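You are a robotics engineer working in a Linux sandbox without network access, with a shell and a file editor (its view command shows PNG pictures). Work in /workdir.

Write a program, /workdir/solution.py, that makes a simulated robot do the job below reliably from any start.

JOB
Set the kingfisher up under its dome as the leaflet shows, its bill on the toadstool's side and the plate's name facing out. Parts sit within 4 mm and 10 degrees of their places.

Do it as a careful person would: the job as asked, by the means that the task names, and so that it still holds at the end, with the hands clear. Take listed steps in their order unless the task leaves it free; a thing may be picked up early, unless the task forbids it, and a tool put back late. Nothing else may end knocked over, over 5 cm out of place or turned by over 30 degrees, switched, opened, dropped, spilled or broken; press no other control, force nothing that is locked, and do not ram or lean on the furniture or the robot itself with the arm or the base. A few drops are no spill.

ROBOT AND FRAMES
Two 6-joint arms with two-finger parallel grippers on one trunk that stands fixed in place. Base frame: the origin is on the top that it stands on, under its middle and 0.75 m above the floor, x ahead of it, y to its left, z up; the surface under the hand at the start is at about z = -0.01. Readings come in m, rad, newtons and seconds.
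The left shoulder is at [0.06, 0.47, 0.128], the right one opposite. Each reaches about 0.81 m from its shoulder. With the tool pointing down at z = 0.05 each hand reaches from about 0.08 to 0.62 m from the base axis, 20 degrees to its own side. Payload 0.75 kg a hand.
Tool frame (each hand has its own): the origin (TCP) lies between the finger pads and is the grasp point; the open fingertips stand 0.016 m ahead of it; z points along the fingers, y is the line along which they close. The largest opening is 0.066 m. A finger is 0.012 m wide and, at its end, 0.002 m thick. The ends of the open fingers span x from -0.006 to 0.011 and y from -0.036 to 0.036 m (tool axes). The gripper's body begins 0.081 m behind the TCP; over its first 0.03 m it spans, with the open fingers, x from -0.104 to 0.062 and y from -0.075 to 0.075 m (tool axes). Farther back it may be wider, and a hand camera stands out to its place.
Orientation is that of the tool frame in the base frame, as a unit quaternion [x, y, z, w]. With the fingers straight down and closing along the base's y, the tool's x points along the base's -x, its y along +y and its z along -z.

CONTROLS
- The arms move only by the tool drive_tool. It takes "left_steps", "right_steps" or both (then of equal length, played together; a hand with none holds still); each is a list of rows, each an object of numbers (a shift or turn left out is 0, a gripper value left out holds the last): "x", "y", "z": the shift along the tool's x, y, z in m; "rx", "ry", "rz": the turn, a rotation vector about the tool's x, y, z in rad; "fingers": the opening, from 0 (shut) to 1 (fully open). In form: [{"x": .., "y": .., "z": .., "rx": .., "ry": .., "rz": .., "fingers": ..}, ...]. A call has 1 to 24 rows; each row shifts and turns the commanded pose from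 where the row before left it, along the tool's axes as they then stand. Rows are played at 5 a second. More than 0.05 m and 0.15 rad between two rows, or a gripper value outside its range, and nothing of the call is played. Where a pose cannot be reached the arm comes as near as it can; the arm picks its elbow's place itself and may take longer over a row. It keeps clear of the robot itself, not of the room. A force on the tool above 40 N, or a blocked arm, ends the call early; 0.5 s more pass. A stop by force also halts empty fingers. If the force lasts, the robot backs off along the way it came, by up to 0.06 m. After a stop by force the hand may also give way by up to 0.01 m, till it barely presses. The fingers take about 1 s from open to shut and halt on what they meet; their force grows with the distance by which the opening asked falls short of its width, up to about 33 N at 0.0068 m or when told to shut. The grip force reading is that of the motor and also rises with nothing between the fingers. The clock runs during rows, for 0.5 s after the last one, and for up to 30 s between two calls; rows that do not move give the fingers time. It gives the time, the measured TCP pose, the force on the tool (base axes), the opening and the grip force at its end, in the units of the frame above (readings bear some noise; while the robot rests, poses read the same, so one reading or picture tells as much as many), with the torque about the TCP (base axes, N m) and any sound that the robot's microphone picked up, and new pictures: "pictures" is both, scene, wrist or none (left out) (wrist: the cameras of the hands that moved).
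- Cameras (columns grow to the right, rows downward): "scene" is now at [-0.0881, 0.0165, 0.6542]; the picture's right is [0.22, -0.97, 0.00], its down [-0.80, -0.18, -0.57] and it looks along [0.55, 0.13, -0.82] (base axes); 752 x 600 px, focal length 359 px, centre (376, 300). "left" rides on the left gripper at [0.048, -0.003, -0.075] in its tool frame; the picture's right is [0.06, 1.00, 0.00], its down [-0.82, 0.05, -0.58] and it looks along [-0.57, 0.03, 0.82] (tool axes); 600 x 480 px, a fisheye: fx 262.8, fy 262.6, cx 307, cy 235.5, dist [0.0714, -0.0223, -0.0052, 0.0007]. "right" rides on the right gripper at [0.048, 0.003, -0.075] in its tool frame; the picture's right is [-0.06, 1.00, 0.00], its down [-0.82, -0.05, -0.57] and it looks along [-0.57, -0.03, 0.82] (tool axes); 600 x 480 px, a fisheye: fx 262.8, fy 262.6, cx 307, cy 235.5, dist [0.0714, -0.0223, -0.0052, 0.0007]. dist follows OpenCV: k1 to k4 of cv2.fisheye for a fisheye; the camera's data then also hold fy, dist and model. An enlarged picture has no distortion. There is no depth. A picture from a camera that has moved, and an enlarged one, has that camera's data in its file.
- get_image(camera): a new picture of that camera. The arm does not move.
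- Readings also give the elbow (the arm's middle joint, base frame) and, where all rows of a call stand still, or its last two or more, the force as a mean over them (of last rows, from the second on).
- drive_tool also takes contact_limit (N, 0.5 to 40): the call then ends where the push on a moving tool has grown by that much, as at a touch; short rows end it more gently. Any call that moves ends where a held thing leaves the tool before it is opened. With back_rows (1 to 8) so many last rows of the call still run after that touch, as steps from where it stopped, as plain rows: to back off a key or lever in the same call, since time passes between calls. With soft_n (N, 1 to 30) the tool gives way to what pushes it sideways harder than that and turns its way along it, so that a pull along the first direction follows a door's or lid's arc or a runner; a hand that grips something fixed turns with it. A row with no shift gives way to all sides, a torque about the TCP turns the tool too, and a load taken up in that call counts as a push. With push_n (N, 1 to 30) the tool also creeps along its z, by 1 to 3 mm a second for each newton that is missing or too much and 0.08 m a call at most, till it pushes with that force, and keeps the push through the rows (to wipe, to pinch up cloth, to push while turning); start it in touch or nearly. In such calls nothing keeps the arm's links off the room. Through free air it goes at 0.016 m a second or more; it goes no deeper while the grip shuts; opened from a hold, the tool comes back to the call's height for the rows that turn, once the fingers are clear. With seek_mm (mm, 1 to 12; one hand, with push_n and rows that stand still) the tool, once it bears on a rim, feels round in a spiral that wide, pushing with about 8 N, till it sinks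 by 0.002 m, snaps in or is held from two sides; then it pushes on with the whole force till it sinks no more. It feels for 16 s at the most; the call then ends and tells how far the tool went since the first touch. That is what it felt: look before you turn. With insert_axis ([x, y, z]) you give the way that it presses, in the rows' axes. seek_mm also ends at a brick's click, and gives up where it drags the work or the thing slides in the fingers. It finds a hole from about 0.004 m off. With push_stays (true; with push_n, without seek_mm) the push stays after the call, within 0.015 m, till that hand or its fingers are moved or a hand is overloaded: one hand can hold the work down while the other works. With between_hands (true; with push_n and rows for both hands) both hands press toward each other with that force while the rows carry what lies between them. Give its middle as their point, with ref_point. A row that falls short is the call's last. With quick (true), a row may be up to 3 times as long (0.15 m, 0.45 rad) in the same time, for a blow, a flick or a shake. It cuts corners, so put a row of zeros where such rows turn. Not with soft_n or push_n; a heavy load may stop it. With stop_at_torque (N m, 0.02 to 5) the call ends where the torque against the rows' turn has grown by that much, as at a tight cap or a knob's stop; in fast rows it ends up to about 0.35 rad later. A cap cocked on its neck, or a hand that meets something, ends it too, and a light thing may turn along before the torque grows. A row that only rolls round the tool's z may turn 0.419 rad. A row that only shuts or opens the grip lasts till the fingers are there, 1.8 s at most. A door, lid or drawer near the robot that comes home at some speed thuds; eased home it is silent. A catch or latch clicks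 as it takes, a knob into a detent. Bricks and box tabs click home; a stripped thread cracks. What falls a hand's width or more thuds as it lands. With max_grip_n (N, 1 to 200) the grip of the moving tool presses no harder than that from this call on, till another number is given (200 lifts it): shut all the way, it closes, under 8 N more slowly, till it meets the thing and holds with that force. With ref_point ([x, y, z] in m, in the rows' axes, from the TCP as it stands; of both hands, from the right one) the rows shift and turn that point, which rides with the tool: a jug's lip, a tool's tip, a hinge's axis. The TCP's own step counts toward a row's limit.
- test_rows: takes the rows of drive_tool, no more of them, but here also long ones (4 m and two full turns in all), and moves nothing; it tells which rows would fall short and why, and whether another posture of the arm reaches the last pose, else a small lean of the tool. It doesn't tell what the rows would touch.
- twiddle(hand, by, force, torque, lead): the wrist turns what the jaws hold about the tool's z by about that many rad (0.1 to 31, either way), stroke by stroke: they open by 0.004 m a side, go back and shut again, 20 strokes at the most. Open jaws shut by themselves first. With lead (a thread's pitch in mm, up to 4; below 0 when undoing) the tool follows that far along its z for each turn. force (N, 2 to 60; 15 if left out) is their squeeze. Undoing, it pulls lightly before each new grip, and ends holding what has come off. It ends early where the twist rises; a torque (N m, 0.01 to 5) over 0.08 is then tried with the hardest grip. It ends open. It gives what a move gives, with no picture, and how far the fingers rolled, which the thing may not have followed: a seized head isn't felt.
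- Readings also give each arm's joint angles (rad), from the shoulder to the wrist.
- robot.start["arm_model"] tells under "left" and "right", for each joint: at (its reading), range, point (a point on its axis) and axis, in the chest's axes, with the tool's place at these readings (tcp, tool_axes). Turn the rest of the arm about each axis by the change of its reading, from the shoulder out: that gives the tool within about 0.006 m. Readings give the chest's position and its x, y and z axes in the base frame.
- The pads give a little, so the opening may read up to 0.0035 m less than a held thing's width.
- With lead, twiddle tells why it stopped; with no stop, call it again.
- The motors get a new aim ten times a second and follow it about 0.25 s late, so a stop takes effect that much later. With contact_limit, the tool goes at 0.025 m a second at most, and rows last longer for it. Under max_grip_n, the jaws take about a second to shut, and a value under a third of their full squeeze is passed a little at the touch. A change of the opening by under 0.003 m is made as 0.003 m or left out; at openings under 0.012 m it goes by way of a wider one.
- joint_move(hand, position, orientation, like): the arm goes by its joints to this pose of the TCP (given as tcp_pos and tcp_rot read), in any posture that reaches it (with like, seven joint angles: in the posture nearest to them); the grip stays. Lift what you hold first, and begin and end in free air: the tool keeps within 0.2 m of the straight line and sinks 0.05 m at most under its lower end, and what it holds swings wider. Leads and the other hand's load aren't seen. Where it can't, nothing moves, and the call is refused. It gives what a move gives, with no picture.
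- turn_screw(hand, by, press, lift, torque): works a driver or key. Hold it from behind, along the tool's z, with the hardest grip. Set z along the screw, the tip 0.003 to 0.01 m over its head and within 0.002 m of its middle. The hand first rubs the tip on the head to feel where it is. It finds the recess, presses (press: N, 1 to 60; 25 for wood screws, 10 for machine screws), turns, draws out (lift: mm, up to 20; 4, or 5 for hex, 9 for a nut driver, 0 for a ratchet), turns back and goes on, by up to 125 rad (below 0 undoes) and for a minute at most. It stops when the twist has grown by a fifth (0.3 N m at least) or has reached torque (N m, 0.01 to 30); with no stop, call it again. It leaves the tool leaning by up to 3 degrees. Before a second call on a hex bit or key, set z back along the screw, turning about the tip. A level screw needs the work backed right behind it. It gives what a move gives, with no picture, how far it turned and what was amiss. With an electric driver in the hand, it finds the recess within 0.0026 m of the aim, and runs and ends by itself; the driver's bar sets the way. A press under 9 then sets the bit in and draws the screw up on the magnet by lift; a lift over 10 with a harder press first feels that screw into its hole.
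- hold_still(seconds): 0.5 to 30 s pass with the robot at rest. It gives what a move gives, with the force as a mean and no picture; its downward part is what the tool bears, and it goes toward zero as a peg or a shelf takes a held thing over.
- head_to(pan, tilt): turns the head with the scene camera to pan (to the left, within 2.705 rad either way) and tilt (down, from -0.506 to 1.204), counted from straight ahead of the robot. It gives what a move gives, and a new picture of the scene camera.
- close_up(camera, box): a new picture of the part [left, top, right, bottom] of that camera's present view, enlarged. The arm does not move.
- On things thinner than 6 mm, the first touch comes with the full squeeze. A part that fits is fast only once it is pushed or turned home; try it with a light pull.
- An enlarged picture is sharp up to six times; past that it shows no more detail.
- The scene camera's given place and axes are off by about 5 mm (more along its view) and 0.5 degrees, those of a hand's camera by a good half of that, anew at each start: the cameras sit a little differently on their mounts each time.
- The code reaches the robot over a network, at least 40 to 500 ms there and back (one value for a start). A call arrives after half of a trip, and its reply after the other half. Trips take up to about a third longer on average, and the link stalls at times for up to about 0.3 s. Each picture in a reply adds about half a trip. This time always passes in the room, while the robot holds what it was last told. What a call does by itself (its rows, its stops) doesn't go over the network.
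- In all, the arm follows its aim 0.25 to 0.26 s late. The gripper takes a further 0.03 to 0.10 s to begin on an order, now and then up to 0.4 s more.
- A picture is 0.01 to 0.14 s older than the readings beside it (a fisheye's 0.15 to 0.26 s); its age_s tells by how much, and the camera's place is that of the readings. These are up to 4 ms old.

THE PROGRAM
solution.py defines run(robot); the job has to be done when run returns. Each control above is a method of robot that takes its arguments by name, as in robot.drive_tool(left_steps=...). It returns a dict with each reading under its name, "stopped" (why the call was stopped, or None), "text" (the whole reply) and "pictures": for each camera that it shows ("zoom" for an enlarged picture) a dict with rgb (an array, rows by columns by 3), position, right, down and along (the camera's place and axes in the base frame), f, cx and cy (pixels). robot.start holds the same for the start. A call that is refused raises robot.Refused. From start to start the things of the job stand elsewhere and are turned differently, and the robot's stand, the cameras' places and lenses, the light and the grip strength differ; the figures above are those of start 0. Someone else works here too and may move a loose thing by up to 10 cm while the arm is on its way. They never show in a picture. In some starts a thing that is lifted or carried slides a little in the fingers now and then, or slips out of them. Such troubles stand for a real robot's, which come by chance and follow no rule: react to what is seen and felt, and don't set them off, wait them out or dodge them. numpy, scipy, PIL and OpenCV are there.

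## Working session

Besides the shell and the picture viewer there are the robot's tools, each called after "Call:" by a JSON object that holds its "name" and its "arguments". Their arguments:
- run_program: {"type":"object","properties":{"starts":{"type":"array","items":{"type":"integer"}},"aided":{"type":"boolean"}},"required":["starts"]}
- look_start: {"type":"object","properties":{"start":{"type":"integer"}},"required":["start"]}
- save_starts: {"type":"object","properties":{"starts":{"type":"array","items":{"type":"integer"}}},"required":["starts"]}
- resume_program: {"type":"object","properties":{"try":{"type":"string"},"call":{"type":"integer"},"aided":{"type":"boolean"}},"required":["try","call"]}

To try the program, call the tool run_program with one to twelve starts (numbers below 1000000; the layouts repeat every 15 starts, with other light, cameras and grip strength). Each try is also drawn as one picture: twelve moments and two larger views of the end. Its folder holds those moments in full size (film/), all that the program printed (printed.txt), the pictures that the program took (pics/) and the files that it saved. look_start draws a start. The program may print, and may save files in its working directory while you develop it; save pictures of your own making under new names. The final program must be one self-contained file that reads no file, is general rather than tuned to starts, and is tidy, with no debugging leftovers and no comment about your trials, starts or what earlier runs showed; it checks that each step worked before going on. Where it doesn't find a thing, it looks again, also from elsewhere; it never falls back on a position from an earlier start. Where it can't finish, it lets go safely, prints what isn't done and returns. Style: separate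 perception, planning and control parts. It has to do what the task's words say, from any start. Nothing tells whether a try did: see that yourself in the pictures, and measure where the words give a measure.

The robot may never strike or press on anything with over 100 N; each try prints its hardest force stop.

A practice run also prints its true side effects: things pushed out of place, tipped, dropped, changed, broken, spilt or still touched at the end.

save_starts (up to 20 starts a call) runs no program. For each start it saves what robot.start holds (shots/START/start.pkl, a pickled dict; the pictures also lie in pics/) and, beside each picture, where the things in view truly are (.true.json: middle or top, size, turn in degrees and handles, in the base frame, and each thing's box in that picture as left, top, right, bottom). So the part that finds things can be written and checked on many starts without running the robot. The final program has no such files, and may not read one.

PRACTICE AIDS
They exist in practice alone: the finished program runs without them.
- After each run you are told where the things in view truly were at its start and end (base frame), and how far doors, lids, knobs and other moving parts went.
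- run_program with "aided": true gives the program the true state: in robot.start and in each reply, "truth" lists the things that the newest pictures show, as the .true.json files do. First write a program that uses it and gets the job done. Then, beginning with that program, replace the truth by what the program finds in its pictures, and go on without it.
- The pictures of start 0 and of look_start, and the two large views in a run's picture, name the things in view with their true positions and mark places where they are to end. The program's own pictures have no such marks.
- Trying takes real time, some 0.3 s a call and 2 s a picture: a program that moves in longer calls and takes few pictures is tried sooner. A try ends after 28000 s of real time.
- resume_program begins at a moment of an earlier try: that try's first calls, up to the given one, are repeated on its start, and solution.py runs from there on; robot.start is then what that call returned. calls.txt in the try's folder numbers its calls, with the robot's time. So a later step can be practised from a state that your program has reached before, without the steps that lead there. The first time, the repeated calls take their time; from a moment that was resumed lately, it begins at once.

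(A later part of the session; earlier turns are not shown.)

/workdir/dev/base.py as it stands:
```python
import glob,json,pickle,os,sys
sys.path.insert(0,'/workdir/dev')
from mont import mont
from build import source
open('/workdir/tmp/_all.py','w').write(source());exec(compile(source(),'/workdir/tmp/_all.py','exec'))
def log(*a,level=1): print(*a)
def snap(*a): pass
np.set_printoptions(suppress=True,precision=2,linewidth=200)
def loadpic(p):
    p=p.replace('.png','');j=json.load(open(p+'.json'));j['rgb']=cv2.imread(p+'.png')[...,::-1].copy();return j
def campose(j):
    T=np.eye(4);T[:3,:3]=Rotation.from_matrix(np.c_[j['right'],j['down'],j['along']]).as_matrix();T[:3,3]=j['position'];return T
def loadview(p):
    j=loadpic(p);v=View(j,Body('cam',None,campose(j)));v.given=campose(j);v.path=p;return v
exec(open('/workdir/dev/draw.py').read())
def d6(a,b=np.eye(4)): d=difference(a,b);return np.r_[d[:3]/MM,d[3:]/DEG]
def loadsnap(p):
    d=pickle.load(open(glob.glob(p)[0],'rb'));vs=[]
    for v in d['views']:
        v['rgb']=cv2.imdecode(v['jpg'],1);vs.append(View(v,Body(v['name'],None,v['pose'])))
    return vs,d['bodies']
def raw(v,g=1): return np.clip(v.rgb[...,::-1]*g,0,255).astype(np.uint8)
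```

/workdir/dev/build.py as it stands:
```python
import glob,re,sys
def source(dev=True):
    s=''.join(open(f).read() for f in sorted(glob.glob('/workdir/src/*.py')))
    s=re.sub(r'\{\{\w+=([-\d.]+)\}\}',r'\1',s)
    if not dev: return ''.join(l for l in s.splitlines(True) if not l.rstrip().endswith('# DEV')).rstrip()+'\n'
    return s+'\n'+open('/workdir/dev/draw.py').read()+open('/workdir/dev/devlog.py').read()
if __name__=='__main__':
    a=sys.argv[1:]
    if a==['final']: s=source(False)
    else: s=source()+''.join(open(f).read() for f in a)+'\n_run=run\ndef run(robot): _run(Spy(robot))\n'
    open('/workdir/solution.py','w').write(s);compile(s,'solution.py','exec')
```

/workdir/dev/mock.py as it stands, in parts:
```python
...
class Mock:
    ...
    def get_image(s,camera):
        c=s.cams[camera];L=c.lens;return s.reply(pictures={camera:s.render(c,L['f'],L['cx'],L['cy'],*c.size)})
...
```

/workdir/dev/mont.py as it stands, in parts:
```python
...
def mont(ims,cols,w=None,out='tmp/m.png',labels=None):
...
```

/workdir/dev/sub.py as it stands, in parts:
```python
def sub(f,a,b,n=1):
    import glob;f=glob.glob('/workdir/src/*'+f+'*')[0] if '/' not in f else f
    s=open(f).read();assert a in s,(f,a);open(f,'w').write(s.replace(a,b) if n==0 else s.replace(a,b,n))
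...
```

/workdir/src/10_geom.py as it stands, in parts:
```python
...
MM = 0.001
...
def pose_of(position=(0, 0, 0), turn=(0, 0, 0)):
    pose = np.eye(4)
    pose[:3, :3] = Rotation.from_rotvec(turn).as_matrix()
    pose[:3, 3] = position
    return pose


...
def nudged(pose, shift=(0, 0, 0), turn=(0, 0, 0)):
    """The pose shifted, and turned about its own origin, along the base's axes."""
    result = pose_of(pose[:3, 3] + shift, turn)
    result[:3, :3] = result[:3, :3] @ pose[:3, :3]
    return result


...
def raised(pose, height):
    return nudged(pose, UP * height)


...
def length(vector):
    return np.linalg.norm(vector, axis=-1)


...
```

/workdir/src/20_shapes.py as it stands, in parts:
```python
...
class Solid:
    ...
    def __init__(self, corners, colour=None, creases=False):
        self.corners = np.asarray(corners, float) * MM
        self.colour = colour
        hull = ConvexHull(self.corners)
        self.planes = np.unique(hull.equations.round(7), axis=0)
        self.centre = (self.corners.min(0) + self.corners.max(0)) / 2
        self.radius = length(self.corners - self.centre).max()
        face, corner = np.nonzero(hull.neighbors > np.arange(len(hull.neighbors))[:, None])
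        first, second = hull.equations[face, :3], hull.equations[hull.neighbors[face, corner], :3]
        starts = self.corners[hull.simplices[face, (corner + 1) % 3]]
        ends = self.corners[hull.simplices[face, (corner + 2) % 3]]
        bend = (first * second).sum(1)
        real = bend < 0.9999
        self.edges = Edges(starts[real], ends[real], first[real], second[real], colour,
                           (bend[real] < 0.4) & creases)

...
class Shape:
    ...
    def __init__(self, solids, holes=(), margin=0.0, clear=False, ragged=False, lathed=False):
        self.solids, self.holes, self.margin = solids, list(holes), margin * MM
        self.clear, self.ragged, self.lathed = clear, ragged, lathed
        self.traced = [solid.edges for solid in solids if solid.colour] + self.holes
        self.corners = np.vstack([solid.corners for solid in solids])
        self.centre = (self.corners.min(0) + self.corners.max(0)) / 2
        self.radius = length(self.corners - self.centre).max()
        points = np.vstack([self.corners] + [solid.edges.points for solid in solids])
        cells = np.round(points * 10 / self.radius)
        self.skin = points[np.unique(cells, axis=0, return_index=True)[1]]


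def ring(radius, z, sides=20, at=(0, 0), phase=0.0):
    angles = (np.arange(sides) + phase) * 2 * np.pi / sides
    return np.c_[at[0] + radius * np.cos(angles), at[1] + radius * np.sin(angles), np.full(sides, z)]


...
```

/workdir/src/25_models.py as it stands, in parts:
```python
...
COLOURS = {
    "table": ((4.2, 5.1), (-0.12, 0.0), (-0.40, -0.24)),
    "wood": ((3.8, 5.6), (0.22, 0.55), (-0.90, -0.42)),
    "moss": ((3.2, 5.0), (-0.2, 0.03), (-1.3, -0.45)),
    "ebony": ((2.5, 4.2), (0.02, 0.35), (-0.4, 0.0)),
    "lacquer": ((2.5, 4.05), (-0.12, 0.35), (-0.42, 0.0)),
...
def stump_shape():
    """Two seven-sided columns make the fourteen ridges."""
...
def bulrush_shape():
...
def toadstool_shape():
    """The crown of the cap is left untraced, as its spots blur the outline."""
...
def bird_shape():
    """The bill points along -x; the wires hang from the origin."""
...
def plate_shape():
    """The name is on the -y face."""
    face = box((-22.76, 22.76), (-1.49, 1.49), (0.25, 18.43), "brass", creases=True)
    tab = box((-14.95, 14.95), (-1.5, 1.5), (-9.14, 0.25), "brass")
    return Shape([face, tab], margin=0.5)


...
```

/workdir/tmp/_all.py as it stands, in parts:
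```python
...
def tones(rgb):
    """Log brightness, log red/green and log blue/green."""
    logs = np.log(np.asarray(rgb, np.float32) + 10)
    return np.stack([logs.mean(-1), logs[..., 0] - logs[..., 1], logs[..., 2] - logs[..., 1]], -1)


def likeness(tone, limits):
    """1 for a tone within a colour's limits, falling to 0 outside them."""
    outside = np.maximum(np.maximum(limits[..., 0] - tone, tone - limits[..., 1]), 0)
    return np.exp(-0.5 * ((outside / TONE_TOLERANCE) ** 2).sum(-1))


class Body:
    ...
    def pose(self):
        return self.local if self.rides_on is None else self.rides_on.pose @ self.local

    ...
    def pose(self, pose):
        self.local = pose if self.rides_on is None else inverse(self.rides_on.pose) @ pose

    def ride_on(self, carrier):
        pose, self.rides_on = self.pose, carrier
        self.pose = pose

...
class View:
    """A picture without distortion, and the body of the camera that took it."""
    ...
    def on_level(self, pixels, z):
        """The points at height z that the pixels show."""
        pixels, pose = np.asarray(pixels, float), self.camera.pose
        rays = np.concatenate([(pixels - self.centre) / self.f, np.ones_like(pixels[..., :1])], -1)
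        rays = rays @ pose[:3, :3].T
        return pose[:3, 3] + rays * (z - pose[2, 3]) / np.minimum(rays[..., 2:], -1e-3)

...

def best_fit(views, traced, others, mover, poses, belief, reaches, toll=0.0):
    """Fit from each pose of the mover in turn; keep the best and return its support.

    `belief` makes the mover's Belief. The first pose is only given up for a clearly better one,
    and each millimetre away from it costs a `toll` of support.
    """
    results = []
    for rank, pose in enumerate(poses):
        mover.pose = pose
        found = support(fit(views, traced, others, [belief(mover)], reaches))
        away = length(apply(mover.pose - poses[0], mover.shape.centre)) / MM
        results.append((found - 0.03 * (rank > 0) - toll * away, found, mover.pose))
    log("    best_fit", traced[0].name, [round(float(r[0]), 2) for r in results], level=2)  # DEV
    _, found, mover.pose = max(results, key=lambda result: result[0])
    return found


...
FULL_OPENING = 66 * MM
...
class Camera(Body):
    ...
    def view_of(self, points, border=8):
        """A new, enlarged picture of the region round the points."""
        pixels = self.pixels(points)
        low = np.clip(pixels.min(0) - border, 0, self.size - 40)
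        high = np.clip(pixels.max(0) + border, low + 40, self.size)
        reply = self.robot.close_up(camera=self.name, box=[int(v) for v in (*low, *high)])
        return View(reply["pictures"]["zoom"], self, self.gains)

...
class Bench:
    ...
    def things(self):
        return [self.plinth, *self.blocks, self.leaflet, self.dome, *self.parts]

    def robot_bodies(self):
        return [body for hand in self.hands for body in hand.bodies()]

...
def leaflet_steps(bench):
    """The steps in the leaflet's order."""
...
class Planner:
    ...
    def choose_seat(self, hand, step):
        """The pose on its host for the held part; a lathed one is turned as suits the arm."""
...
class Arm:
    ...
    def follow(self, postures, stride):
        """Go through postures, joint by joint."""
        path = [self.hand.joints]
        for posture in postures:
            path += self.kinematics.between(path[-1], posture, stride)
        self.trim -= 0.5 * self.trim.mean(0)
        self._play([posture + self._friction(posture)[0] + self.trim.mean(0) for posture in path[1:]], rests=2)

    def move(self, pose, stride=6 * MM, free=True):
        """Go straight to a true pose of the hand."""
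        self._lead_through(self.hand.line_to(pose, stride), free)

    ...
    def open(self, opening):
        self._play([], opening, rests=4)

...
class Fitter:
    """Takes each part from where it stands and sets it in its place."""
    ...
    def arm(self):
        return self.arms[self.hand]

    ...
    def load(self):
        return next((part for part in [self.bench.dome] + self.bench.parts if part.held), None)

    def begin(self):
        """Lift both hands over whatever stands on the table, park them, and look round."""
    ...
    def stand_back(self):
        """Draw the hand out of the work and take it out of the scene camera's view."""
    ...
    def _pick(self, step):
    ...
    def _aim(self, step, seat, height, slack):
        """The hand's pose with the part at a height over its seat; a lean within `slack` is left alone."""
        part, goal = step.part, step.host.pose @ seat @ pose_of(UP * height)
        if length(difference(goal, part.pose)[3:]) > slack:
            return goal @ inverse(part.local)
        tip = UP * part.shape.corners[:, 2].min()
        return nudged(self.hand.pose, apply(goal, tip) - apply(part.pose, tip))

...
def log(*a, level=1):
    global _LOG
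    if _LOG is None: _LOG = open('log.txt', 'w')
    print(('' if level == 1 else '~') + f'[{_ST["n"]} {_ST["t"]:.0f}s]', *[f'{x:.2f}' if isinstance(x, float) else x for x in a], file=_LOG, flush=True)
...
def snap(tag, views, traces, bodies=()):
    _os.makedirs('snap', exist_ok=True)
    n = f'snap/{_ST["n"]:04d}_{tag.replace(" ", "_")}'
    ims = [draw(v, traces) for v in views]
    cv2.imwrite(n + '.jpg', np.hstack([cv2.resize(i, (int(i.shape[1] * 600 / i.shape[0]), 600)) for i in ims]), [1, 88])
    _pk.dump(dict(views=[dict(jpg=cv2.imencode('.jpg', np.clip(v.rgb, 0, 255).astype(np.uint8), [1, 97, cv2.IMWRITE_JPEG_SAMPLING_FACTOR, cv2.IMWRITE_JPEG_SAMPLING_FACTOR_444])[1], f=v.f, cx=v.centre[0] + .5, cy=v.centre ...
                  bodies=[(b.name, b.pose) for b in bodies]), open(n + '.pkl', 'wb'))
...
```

```bash
cd /workdir && dev/slides 02 01[6-9] | grep -E ':' | cut -c1-260 | sed 's/jump [0-9]*mm [0-9]*deg//' | head -40; grep -l "left the tool" runs/0*/log.txt; for f in $(grep -l "left the tool" runs/0*/log.txt); do grep -m1 -B3 "left the tool" $f | cut -c1-110 | sed 's/  */ /g' | tail -3; done | head -30
```

```text
017_start10   141:toadstool[ 2.8 -2.2 1.8]Pz17 143:toadstool[-1.7 1.6 -2.9]Hz50
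017_start2   142:toadstool[-1.8 -3. 1.5]Pz18 144:toadstool[ 1.5 5. -2. ]Hz40
017_start4   78:stump[0.4 0.2 6.8]Hz79 279:dome[-1.4 1.6 5.2]Pz121
017_start5   133:toadstool[ 0.3 -5.6 4.6]Pz16 142:toadstool[ 0.8 5.4 -6.3]Hz24 215:plate[-1.3 -4.1 4.6]Pz10 217:plate[ 0.5 2.7 -3.4]Hz73
017_start8   147:toadstool[ 1. -4.4 5.8]Pz14 154:toadstool[-0.1 5.1 -6.2]Hz24
017_start9   144:toadstool[-2.7 2.2 -4.2]Hz22
021_start11   191:toadstool[-0.2 -3.8 4.5]Hz5 195:toadstool[ 0.6 3.1 -3.4]Hz4
021_start12   272:toadstool[-0.8 -2.9 4. ]Pz18 274:toadstool[ 0.8 3.2 -3.8]Hz54
021_start13   154:toadstool[-2.6 -1.1 1.5]Pz17 156:toadstool[ 2.9 0.9 -3.5]Hz49 248:plate[ 0.4 -0.5 11.4]Pz4
021_start14   154:toadstool[ 2.6 -1.3 2.1]Pz18 156:toadstool[-1.7 1.6 -2.7]Hz45 295:plate[ 0.1 -5.6 7.8]Hz-14 298:plate[ 0.1 6.2 -8.6]Hz-1
021_start6   167:toadstool[-1.6 -1.5 3.4]Pz18 169:toadstool[ 2.1 2.2 -3.6]Hz58
021_start8   161:toadstool[ 1.2 -4.5 4.9]Pz16 163:toadstool[-0.2 5.1 -5.9]Hz62
023_start17   144:toadstool[ 0.4 2.1 -2.7]Hz50
023_start18   215:plate[2.7 0.2 1.4]Pz12
023_start20   23:stump[ 0.1 -0.1 7.2]Pz16 192:toadstool[-0.7 -2.7 2.7]Hz48
023_start23   137:toadstool[ 1. -2.9 3.2]Pz19 139:toadstool[ 0. 4.1 -2.1]Hz60
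023_start24   133:toadstool[ 0.4 -4. 3.3]Pz18 137:toadstool[ 0. 2.8 -3.4]Hz52
024_start19   173:toadstool[-1.6 -3.1 2.8]Pz18 175:toadstool[ 0.6 2.9 -3.4]Hz52
024_start26   275:dome[-0. 0. 4.1]Hz65
024_start28   136:toadstool[ 1.7 0.5 -2.6]Hz51
025_start34   155:toadstool[-0.8 -1.9 2.6]Pz18 157:toadstool[ 0.6 2.4 -3.1]Hz50
025_start38   143:toadstool[-0.1 -3.7 3.2]Pz18 145:toadstool[ 0.1 2.4 -2.9]Hz58
025_start41   176:toadstool[-0.2 -2.9 3.3]Pz18 186:toadstool[-0.2 3. -3.2]Hz20
028_start113   177:toadstool[ 0.8 -3.7 2.1]Pz18 182:toadstool[-0.2 3.3 -3.7]Hz29
028_start114   132:toadstool[ 1.4 -1.6 2.7]Pz19
028_start124   255:plate[ 0.5 -2.1 4. ]Hz7
028_start38   32:stump[0. 0. 4.6]Hz97 142:toadstool[ 1.2 -3. 3. ]Pz18 144:toadstool[ 0. 3. -3.6]Hz59
029_start50   151:toadstool[-0.2 -2.2 2.3]Pz19 153:toadstool[ 0.6 2.3 -2.7]Hz50
029_start52   32:stump[-0.2 -0.1 7.2]Hz96
029_start53   99:bulrush[ 1.2 0.1 -2.9]Pz20 177:toadstool[ 1. -2.8 3. ]Pz20 179:toadstool[-0.2 3.1 -3.4]Hz63
runs/015_start2/log.txt
runs/021_start13/log.txt
runs/029_start43/log.txt
runs/029_start52/log.txt
[515 703s] seat dome 0.12 [ -45.9 -5.4 111.2 -24.2 33.5 -149. ]
~[515 703s] route 1.00 0.35
[516 706s] REPLY drive_tool {'stopped': 'stopped in row 5 (left hand): the held thing left the tool; the comma
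~[248 345s] best_fit plate [0.26, 0.81, 0.81, 0.64]
[248 345s] plate sup [86 84] [74.3 -0.1 3.5 2.5 0.9 0.7] held [-0.1 -0.3 23.7] [-9.2 2.1 16.4 -1.5 -0.4 
[249 348s] REPLY drive_tool {'stopped': 'stopped in row 5 (left hand): the held thing left the tool; the comma
[217 348s] seat plate 0.06 [-76.5 38.3 79.1 21.2 58.5 -88.6]
~[217 348s] route 22.70 0.09
[218 352s] REPLY drive_tool {'stopped': 'stopped in row 6 (left hand): the held thing left the tool; the comma
[206 352s] seat plate 0.06 [-71.5 33.6 85.4 10.6 57. -80.9]
~[206 352s] route 25.95 0.07
[207 356s] REPLY drive_tool {'stopped': 'stopped in row 6 (left hand): the held thing left the tool; the comma
```

```bash
cd /workdir && ls runs/029_start52/snap | sed -n '/^02[01]/p' | tr '\n' ' '; cat dev/sn.py dev/mont.py dev/draw.py dev/sub.py; python3 dev/sn.py 029_start52 450 206 216 217
```

```text
0200_plate.jpg 0200_plate.pkl 0203_plate.jpg 0203_plate.pkl 0206_plate.jpg 0206_plate.pkl 0213_plinth.jpg 0213_plinth.pkl 0214_groundwork_block.jpg 0214_groundwork_block.pkl 0215_bird_block.jpg 0215_bird_block.pkl 0216_dome.jpg 0216_dome.pkl 0217_plate.jpg 0217_plate.pkl 0218_plate.jpg 0218_plate.pkl import sys,glob,cv2,numpy as np
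# usage: sn.py RUN height n1 n2 ...
run=sorted(glob.glob(f'/workdir/runs/{sys.argv[1]}*/'))[-1];h=int(sys.argv[2]);ims=[]
for n in sys.argv[3:]:
    for f in sorted(glob.glob(f'{run}snap/{int(n):04d}_*.jpg'))[:1]:
        i=cv2.imread(f);i=cv2.resize(i,(int(i.shape[1]*h/i.shape[0]),h),interpolation=cv2.INTER_AREA);cv2.putText(i,n,(4,18),0,.6,(255,255,255),2);ims.append(i)
rows=[[]]
for i in ims:
    if sum(x.shape[1] for x in rows[-1])+i.shape[1]>1700 and rows[-1]: rows.append([])
    rows[-1].append(i)
rows=[np.hstack(r) for r in rows];W=max(r.shape[1] for r in rows)
cv2.imwrite('/workdir/tmp/m.png',np.vstack([np.pad(r,((0,0),(0,W-r.shape[1]),(0,0))) for r in rows]))
import sys,cv2,numpy as np
def mont(ims,cols,w=None,out='tmp/m.png',labels=None):
    ims=[cv2.imread(i) if isinstance(i,str) else i for i in ims]
    w=w or ims[0].shape[1]
    h=int(ims[0].shape[0]*w/ims[0].shape[1])
    ims=[cv2.resize(i,(w,h),interpolation=cv2.INTER_AREA) for i in ims]
    if labels:
        for i,l in zip(ims,labels): cv2.putText(i,str(l),(3,14),0,0.45,(0,255,255),1)
    while len(ims)%cols: ims.append(np.zeros_like(ims[0]))
    cv2.imwrite(out,np.vstack([np.hstack(ims[i:i+cols]) for i in range(0,len(ims),cols)]))
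if __name__=='__main__':
    mont(sys.argv[3:],int(sys.argv[1]),int(sys.argv[2]),labels=[s.split('/')[-1] for s in sys.argv[3:]])
def draw(view,traces,scale=1,crop=None,gain=1.0):
    im=np.clip(255*(view.rgb[...,::-1]*gain/255)**0.8,0,255).astype(np.uint8)
    im=cv2.resize(im,None,fx=scale,fy=scale,interpolation=cv2.INTER_CUBIC)
    for t in traces:
        if t.view is not view: continue
        px=view.project(apply(t.body.pose,t.points));w=t.pulls(1.5)[1] if hasattr(t,'scores') else np.ones(len(px))
        for p,k in zip(px,w):
            x,y=((p+0.5)*scale-0.5).astype(int)
            if 0<=x<im.shape[1]-1 and 0<=y<im.shape[0]-1: im[y:y+2,x:x+2]=(255,255,0) if k>0.4 else (255,0,255)
    if crop is not None: im=im[int(crop[1]*scale):int(crop[3]*scale),int(crop[0]*scale):int(crop[2]*scale)]
    return im
def sub(f,a,b,n=1):
    import glob;f=glob.glob('/workdir/src/*'+f+'*')[0] if '/' not in f else f
    s=open(f).read();assert a in s,(f,a);open(f,'w').write(s.replace(a,b) if n==0 else s.replace(a,b,n))
def cut(f,a,b,new):
    import glob;f=glob.glob('/workdir/src/*'+f+'*')[0] if '/' not in f else f
    s=open(f).read();i=s.index(a);j=s.index(b,i+1) if b else len(s);open(f,'w').write(s[:i]+new+s[j:])
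```

View /workdir/tmp/m.png

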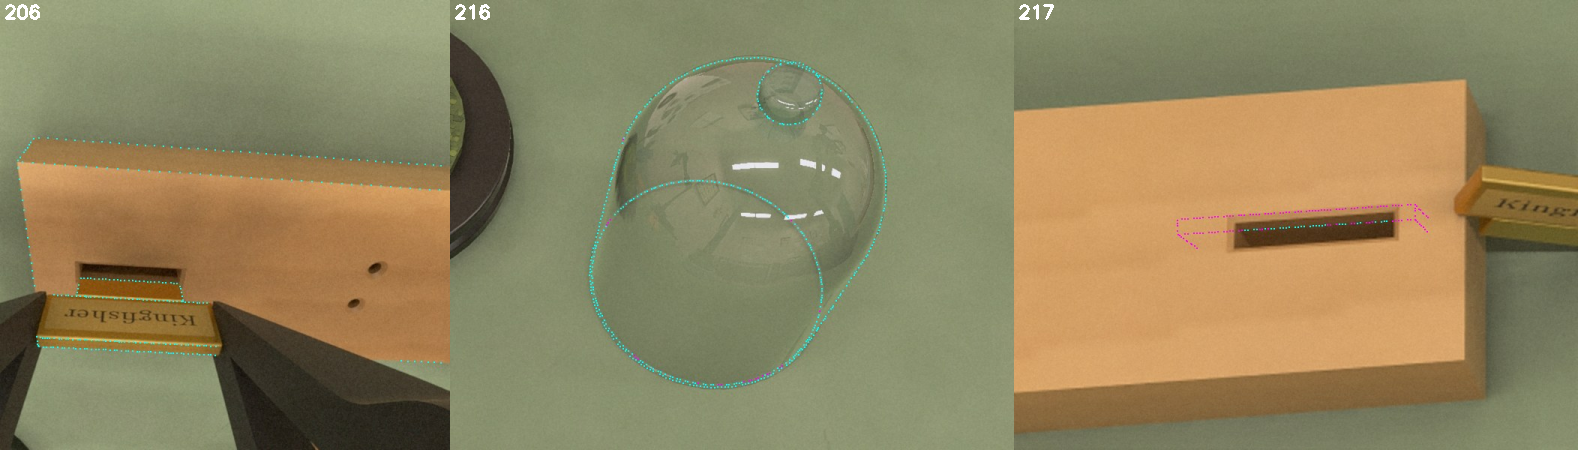

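```bash
cd /workdir && cat > dev/exp6.py <<'EOF'

def run(robot):
    rng = np.random.default_rng(int(abs(robot.start['left_tcp_pos'][0]) * 1e4) + int(robot.start['pictures']['scene']['rgb'].sum() % 1000))
    F = Fitter(robot); B = F.bench; S = leaflet_steps(B); F.begin()
    for i in (5, 4, 0, 3, 1, 2):
        s = S[i]
        try:
            F._pick(s)
            goal = F._aim(s, F.planner.choose_seat(F.hand, s), s.peg + 25 * MM, 0) if i != 4 else raised(nudged(F.hand.pose, (B.plinth.pose - s.part.pose)[:3, 3]), 0.07)
            route = F.planner.route(F.hand, goal, F.hand.opening, s.part)
            if rng.random() < 0.7 or route is None:
                F.arm.move(nudged(F.hand.pose, (*rng.normal(0, 0.002, 2), rng.uniform(0.005, 0.04))), 15 * MM)
            else:
                F.arm.follow(route[:-1] + [route[-2] + (route[-1] - route[-2]) * rng.uniform(0.1, 1)], 0.02)
        except F.mishaps as e:
            log('FAILURE', e)
        F.arm.open(FULL_OPENING); s.part.ride_on(None); s.part.pose = pose_of((2 + i, 0, 0))
        with contextlib.suppress(*F.mishaps): F.arm.move(raised(F.hand.pose, 0.03), 15 * MM)
    F.stand_back()
    r = robot.get_image(camera='scene'); T = r['truth']; T = T['things'] if isinstance(T, dict) and 'things' in T else T
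    snap('final', [View(r['pictures']['scene'], B.scene, B.scene.gains)], [], B.things() + B.robot_bodies())
    if isinstance(T, dict): T = T.get('scene', T)
    _pk.dump(T, open('truth.pkl', 'wb'))
    for t in T:
        if any(k in t['name'] for k in ('stump', 'rush', 'toad', 'wired', 'plate')):
            h = 0.075 if 'rush' in t['name'] or 'wired' in t['name'] else 0.045
            snap('lie_' + t['name'], [B.scene.view_of(np.array(t['centre']) + ring(h, 0, 8), 0)], [])
EOF
python3 dev/build.py dev/exp6.py && grep -n "truth" dev/exp*.py dev/exlib.py | head
```

```text
dev/exp3.py:31:        return [(t['centre'],t['tilt'],t['yaw']) for t in (_ST['truth'] or []) if n in t['name']]
dev/exp6.py:20:    r = robot.get_image(camera='scene'); T = r['truth']; T = T['things'] if isinstance(T, dict) and 'things' in T else T
dev/exp6.py:23:    _pk.dump(T, open('truth.pkl', 'wb'))
```

Call:
{"name": "run_program", "arguments": {"starts": [0,1,3,5,7,9], "aided": true}}

```text
start 0: the program ran to its end; ended at 240 s after 144 calls; force stops 0; side effects: none; picture: runs/030_start0/film.png
truly, at the start (base frame, m): stump middle [0.17, 0.345, 0.023], turned -101.0 degrees; bulrush middle [0.326, 0.369, 0.057], turned -109.0 degrees; bulrush middle [0.306, 0.312, 0.057], turned -109.0 degrees; toadstool middle [0.287, 0.255, 0.024], turned -109.0 degrees; wired kingfisher middle [0.159, 0.287, 0.042], turned -101.0 degrees; kingfisher plate middle [0.142, 0.197, 0.019], turned -101.0 degrees; knobbed dome middle [0.246, -0.123, 0.085], turned -120.0 degrees; groundwork block middle [0.306, 0.312, 0.002], turned -109.0 degrees; bird block middle [0.156, 0.271, 0.002], turned -101.0 degrees; mossy plinth middle [0.335, 0.099, 0.005], turned -94.0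 degrees; kingfisher leaflet middle [0.595, 0.097, 0.123], turned -84.0 degrees
truly, at the end (base frame, m): stump middle [0.396, -0.01, 0.005], turned 26.0 degrees; bulrush middle [0.326, 0.375, 0.057], turned -102.0 degrees; bulrush middle [0.426, 0.258, -0.003], turned -29.0 degrees; toadstool middle [0.325, 0.267, 0.012], turned 49.0 degrees; wired kingfisher middle [0.04, 0.297, -0.001], turned -24.0 degrees; kingfisher plate middle [0.179, 0.159, 0.004], turned -98.0 degrees; knobbed dome middle [0.246, -0.123, 0.085], turned -120.0 degrees; groundwork block middle [0.306, 0.313, 0.002], turned -109.0 degrees; bird block middle [0.155, 0.272, 0.002], turned -101.0 degrees

start 1: the program ran to its end; ended at 210 s after 129 calls; force stops 0; side effects: none; picture: runs/030_start1/film.png
truly, at the start (base frame, m): stump middle [0.248, 0.455, 0.03], turned -90.0 degrees; bulrush middle [0.367, 0.389, 0.064], turned -94.0 degrees; bulrush middle [0.363, 0.329, 0.064], turned -94.0 degrees; toadstool middle [0.36, 0.269, 0.031], turned -94.0 degrees; wired kingfisher middle [0.248, 0.395, 0.049], turned -90.0 degrees; kingfisher plate middle [0.248, 0.305, 0.026], turned -90.0 degrees; knobbed dome middle [0.272, -0.092, 0.092], turned -129.0 degrees; groundwork block middle [0.363, 0.329, 0.009], turned -94.0 degrees; bird block middle [0.248, 0.38, 0.009], turned -90.0 degrees; kingfisher leaflet middle [0.617, 0.22, 0.13], turned -111.0 degrees; mossy plinth middle [0.333, 0.118, 0.012], turned -92.0 degrees
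truly, at the end (base frame, m): stump middle [0.249, 0.455, 0.03], turned -87.0 degrees; bulrush middle [0.366, 0.39, 0.064], turned -98.0 degrees; bulrush middle [0.342, 0.215, 0.004], turned -96.0 degrees; toadstool middle [0.364, 0.272, 0.03], turned -66.0 degrees; wired kingfisher middle [0.248, 0.394, 0.05], turned -88.0 degrees; kingfisher plate middle [0.244, 0.251, -0.001], turned -93.0 degrees; knobbed dome middle [0.272, -0.092, 0.092], turned -129.0 degrees; bird block middle [0.248, 0.38, 0.009], turned -90.0 degrees; groundwork block middle [0.363, 0.33, 0.009], turned -94.0 degrees

start 3: the program ran to its end; ended at 231 s after 141 calls; force stops 0; side effects: none; picture: runs/030_start3/film.png
truly, at the start (base frame, m): stump middle [0.24, 0.448, 0.024], turned -94.0 degrees; bulrush middle [0.377, 0.404, 0.058], turned -94.0 degrees; bulrush middle [0.373, 0.344, 0.058], turned -94.0 degrees; toadstool middle [0.369, 0.285, 0.025], turned -94.0 degrees; wired kingfisher middle [0.236, 0.389, 0.043], turned -94.0 degrees; kingfisher plate middle [0.229, 0.298, 0.02], turned -94.0 degrees; knobbed dome middle [0.268, -0.046, 0.086], turned -85.0 degrees; groundwork block middle [0.373, 0.344, 0.003], turned -94.0 degrees; bird block middle [0.234, 0.373, 0.003], turned -94.0 degrees; mossy plinth middle [0.335, 0.143, 0.006], turned -92.0 degrees; kingfisher leaflet middle [0.569, 0.126, 0.124], turned -84.0 degrees
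truly, at the end (base frame, m): stump middle [0.239, 0.447, 0.024], turned -94.0 degrees; bulrush middle [0.305, 0.287, -0.002], turned -18.0 degrees; bulrush middle [0.337, 0.341, 0.013], turned -128.0 degrees; toadstool middle [0.44, 0.187, 0.0], turned 23.0 degrees; wired kingfisher middle [0.238, 0.429, 0.046], turned -98.0 degrees; kingfisher plate middle [0.227, 0.298, 0.02], turned -95.0 degrees; knobbed dome middle [0.268, -0.046, 0.086], turned -85.0 degrees; bird block middle [0.233, 0.373, 0.003], turned -94.0 degrees; groundwork block middle [0.375, 0.342, 0.003], turned -94.0 degrees

start 5: the program ran to its end; ended at 253 s after 142 calls; force stops 0; side effects: none; picture: runs/030_start5/film.png
truly, at the start (base frame, m): stump middle [0.28, 0.462, 0.027], turned -100.0 degrees; bulrush middle [0.388, 0.435, 0.062], turned -86.0 degrees; bulrush middle [0.393, 0.375, 0.062], turned -86.0 degrees; toadstool middle [0.397, 0.315, 0.028], turned -86.0 degrees; wired kingfisher middle [0.27, 0.403, 0.047], turned -100.0 degrees; kingfisher plate middle [0.255, 0.314, 0.023], turned -100.0 degrees; knobbed dome middle [0.181, -0.064, 0.089], turned -85.0 degrees; groundwork block middle [0.393, 0.375, 0.007], turned -86.0 degrees; bird block middle [0.268, 0.388, 0.007], turned -100.0 degrees; kingfisher leaflet middle [0.588, 0.16, 0.127], turned -85.0 degrees
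truly, at the end (base frame, m): stump middle [0.19, 0.492, 0.009], turned 128.0 degrees; bulrush middle [0.335, 0.447, 0.025], turned -106.0 degrees; bulrush middle [0.337, 0.345, 0.001], turned -12.0 degrees; toadstool middle [0.395, 0.347, 0.027], turned 122.0 degrees; wired kingfisher middle [0.317, 0.397, 0.004], turned -45.0 degrees; kingfisher plate middle [0.256, 0.315, 0.023], turned -100.0 degrees; knobbed dome middle [0.181, -0.064, 0.089], turned -85.0 degrees; bird block middle [0.269, 0.388, 0.007], turned -100.0 degrees; groundwork block middle [0.393, 0.375, 0.007], turned -86.0 degrees

start 7: the program ran to its end; ended at 230 s after 129 calls; force stops 0; side effects: none; picture: runs/030_start7/film.png
truly, at the start (base frame, m): stump middle [0.112, 0.331, 0.028], turned -82.0 degrees; bulrush middle [0.234, 0.348, 0.063], turned -48.0 degrees; bulrush middle [0.274, 0.303, 0.063], turned -48.0 degrees; toadstool middle [0.314, 0.259, 0.029], turned -48.0 degrees; wired kingfisher middle [0.121, 0.272, 0.047], turned -82.0 degrees; kingfisher plate middle [0.133, 0.182, 0.024], turned -82.0 degrees; knobbed dome middle [0.242, -0.138, 0.09], turned -106.0 degrees; groundwork block middle [0.274, 0.303, 0.008], turned -48.0 degrees; kingfisher leaflet middle [0.634, 0.155, 0.128], turned -92.0 degrees; bird block middle [0.123, 0.256, 0.008], turned -82.0 degrees
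truly, at the end (base frame, m): stump middle [0.189, 0.213, 0.011], turned 26.0 degrees; bulrush middle [0.217, 0.303, 0.015], turned 5.0 degrees; bulrush middle [0.381, 0.127, 0.022], turned -23.0 degrees; toadstool middle [0.303, 0.262, 0.035], turned -53.0 degrees; wired kingfisher middle [-0.02, 0.299, 0.02], turned 34.0 degrees; kingfisher plate middle [0.134, 0.182, 0.024], turned -81.0 degrees; knobbed dome middle [0.242, -0.138, 0.09], turned -106.0 degrees; groundwork block middle [0.274, 0.302, 0.008], turned -48.0 degrees

start 9: the program ran to its end; ended at 195 s after 130 calls; force stops 1, the hardest at 50 N; side effects: none; picture: runs/030_start9/film.png
truly, at the start (base frame, m): stump middle [0.22, 0.447, 0.026], turned -97.0 degrees; bulrush middle [0.387, 0.37, 0.06], turned -130.0 degrees; bulrush middle [0.348, 0.324, 0.06], turned -130.0 degrees; toadstool middle [0.309, 0.278, 0.027], turned -130.0 degrees; wired kingfisher middle [0.213, 0.388, 0.045], turned -97.0 degrees; kingfisher plate middle [0.203, 0.298, 0.022], turned -97.0 degrees; knobbed dome middle [0.262, -0.104, 0.088], turned -126.0 degrees; bird block middle [0.212, 0.373, 0.005], turned -97.0 degrees; groundwork block middle [0.348, 0.324, 0.005], turned -130.0 degrees; mossy plinth middle [0.334, 0.132, 0.008], turned -92.0 degrees; kingfisher leaflet middle [0.578, 0.14, 0.126], turned -93.0 degrees
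truly, at the end (base frame, m): stump middle [0.221, 0.447, 0.026], turned -96.0 degrees; bulrush middle [0.338, 0.372, 0.012], turned -81.0 degrees; bulrush middle [0.343, 0.268, 0.022], turned -180.0 degrees; toadstool middle [0.31, 0.279, 0.027], turned -121.0 degrees; wired kingfisher middle [0.219, 0.413, 0.047], turned -98.0 degrees; kingfisher plate middle [0.204, 0.298, 0.022], turned -97.0 degrees; knobbed dome middle [0.262, -0.104, 0.088], turned -126.0 degrees; bird block middle [0.212, 0.373, 0.005], turned -96.0 degrees; groundwork block middle [0.349, 0.325, 0.005], turned -130.0 degrees
```

```bash
cd /workdir && cat > tmp/lie.py <<'EOF'
import sys;sys.path.insert(0,'dev')
from base import *
ims=[]
for d in sorted(glob.glob('runs/030*')):
    T=pickle.load(open(d+'/truth.pkl','rb'))
    T=[t for t in T if any(k in t['name'] for k in ('stump','rush','toad','wired','plate'))]
    fs=sorted(glob.glob(d+'/snap/*lie*.pkl'))
    for t,f in zip(T,fs):
        if abs(t.get('tilt',0))>8:
            v=loadsnap(f)[0][0];im=cv2.resize(raw(v,1.2),(250,220),interpolation=cv2.INTER_AREA);cv2.putText(im,f"{d[-1]} {f.split('/')[-1][:4]} {t['tilt']:.0f}",(3,14),0,.45,(0,255,255),1);ims.append(im)
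print(len(ims));mont(ims,6)
EOF
python3 tmp/lie.py; grep FAIL runs/030*/log.txt | cut -c1-200
```

```text
24
runs/030_start1/log.txt:[39 56s] FAILURE the bird is not where it was
runs/030_start3/log.txt:[65 103s] FAILURE the stump is not where it was
runs/030_start9/log.txt:[58 89s] FAILURE the arm was stopped: stopped in row 6 (left hand): the force on the tool passed its limit at 50 N (the readings are from after the stop); the commanded pose is
```

View /workdir/tmp/m.png

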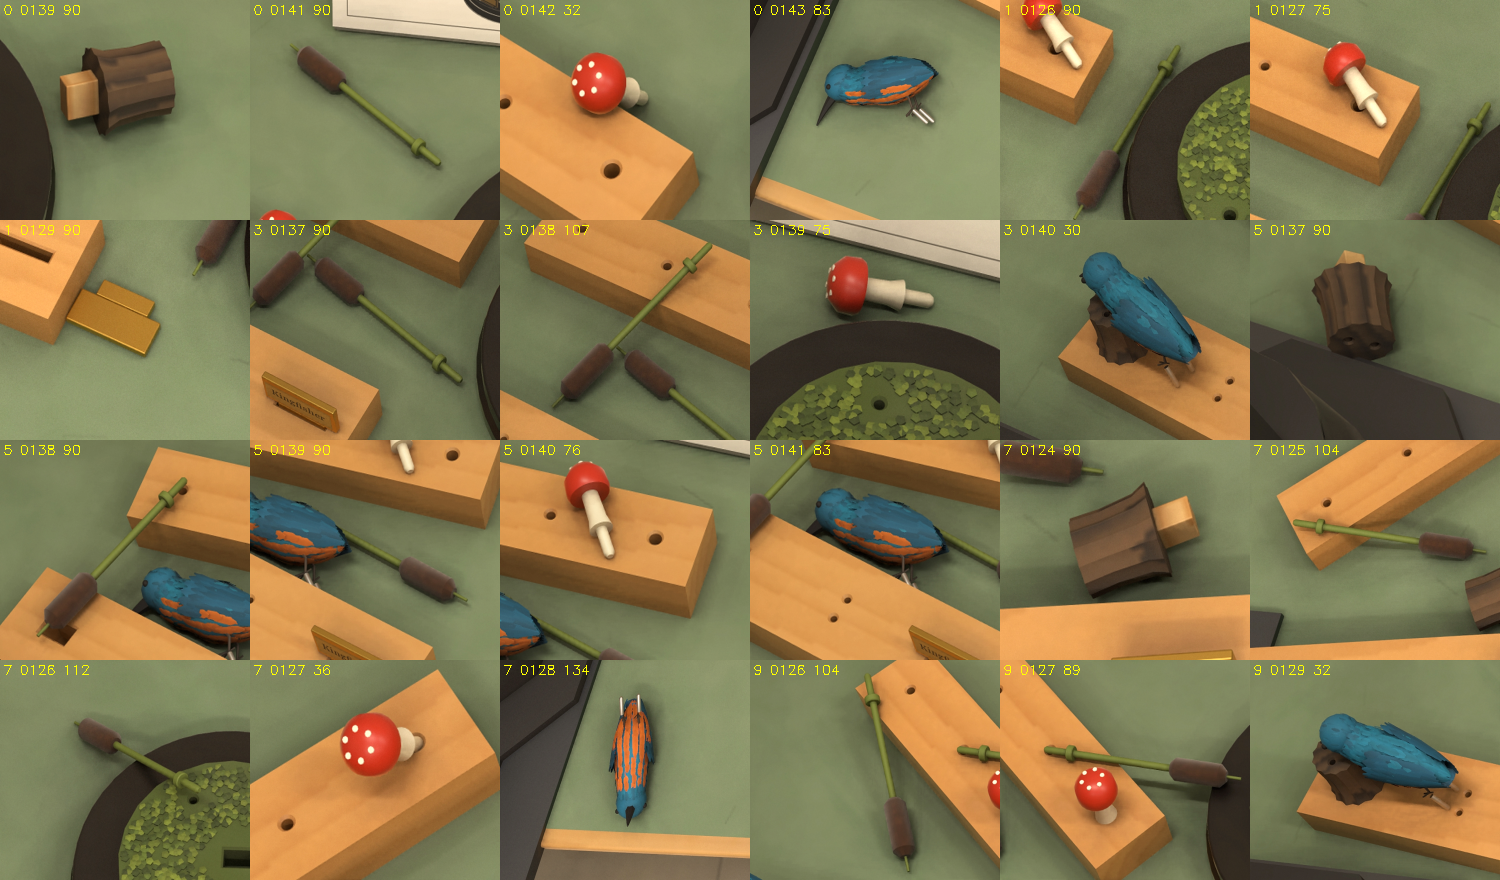

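```bash
cd /workdir && cp -r src tmp/src_029 && python3 - <<'EOF'
import sys;sys.path.insert(0,'dev')
from sub import *
sub('20_','''        self.planes = np.unique(hull.equations.round(7), axis=0)
''','''        self.planes, self.volume = np.unique(hull.equations.round(7), axis=0), hull.volume
''')
sub('20_','''        self.corners = np.vstack([solid.corners for solid in solids])
''','''        self.bulk = max(solids, key=lambda solid: solid.volume)
        self.corners = np.vstack([solid.corners for solid in solids])
''')
sub('35_','''def best_fit(''','''def search_spots(view, solid, level, count):
    """The points at a height where the view shows a spot of about the solid's colour and size."""
    share = likeness(tones(view.smooth), np.array(COLOURS[solid.colour])).astype(np.float32)
    size = 0.25 * np.cbrt(solid.volume) * view.f / (view.camera.pose[2, 3] - level)
    score = cv2.GaussianBlur(share, (0, 0), size) - 1.5 * cv2.GaussianBlur(share, (0, 0), 4 * size)
    rows, columns = np.nonzero((score == cv2.dilate(score, np.ones((9, 9)))) & (score > 0.15))
    best = np.argsort(-score[rows, columns])[:count]
    log("spots", score[rows, columns][best] * 100, level=2)  # DEV
    return view.on_level(np.c_[columns, rows][best], level)


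def best_fit(''')
EOF
cat > tmp/spots.py <<'EOF'
import sys;sys.path.insert(0,'dev')
import base
from base import *
base.log=lambda *a,**k:None
SH=dict(stump=stump_shape(),rush=bulrush_shape(),toad=toadstool_shape(),wired=bird_shape(),plate=plate_shape())
ims=[]
for d in sorted(glob.glob('runs/030*')):
    T=pickle.load(open(d+'/truth.pkl','rb'));(v,),bodies=loadsnap(d+'/snap/*final.pkl');lev=dict(bodies)['plinth'][2,3]-.03;o=d[-1]
    for t in T:
        k=[k for k in SH if k in t['name']]
        if not k or abs(t.get('tilt',0))<8: continue
        s=search_spots(v,SH[k[0]].bulk,lev+.015,200);near=length(s-(0.25,.25,0))<.4;s=s[near];dist=length(s-t['centre'])/MM
        ok=np.flatnonzero(abs(dist-35)<14 if k[0]=='rush' else dist<25);o+=f' {k[0]}:{ok[:1]}/{len(s)}'
    print(o)
    if d[-1] in '07':
        ims.append(raw(v)[200:480,130:480])
        for c in ('bark','brass','cap'): ims.append(cv2.cvtColor((likeness(tones(v.smooth),np.array(COLOURS[c]))*255).astype(np.uint8),8)[200:480,130:480])
mont(ims,4)
EOF
python3 tmp/spots.py
```

```text
0 stump:[0]/34 rush:[1]/51 toad:[0]/1 wired:[1]/2
1 rush:[8]/38 toad:[]/1 plate:[0]/14
3 rush:[5]/32 rush:[2]/32 toad:[0]/1 wired:[]/1
5 stump:[0]/24 rush:[5]/32 rush:[0]/32 toad:[]/1 wired:[]/1
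7 stump:[1]/26 rush:[2]/42 rush:[0]/42 toad:[]/2 wired:[]/1
9 rush:[0]/33 rush:[5]/33 wired:[]/2
```

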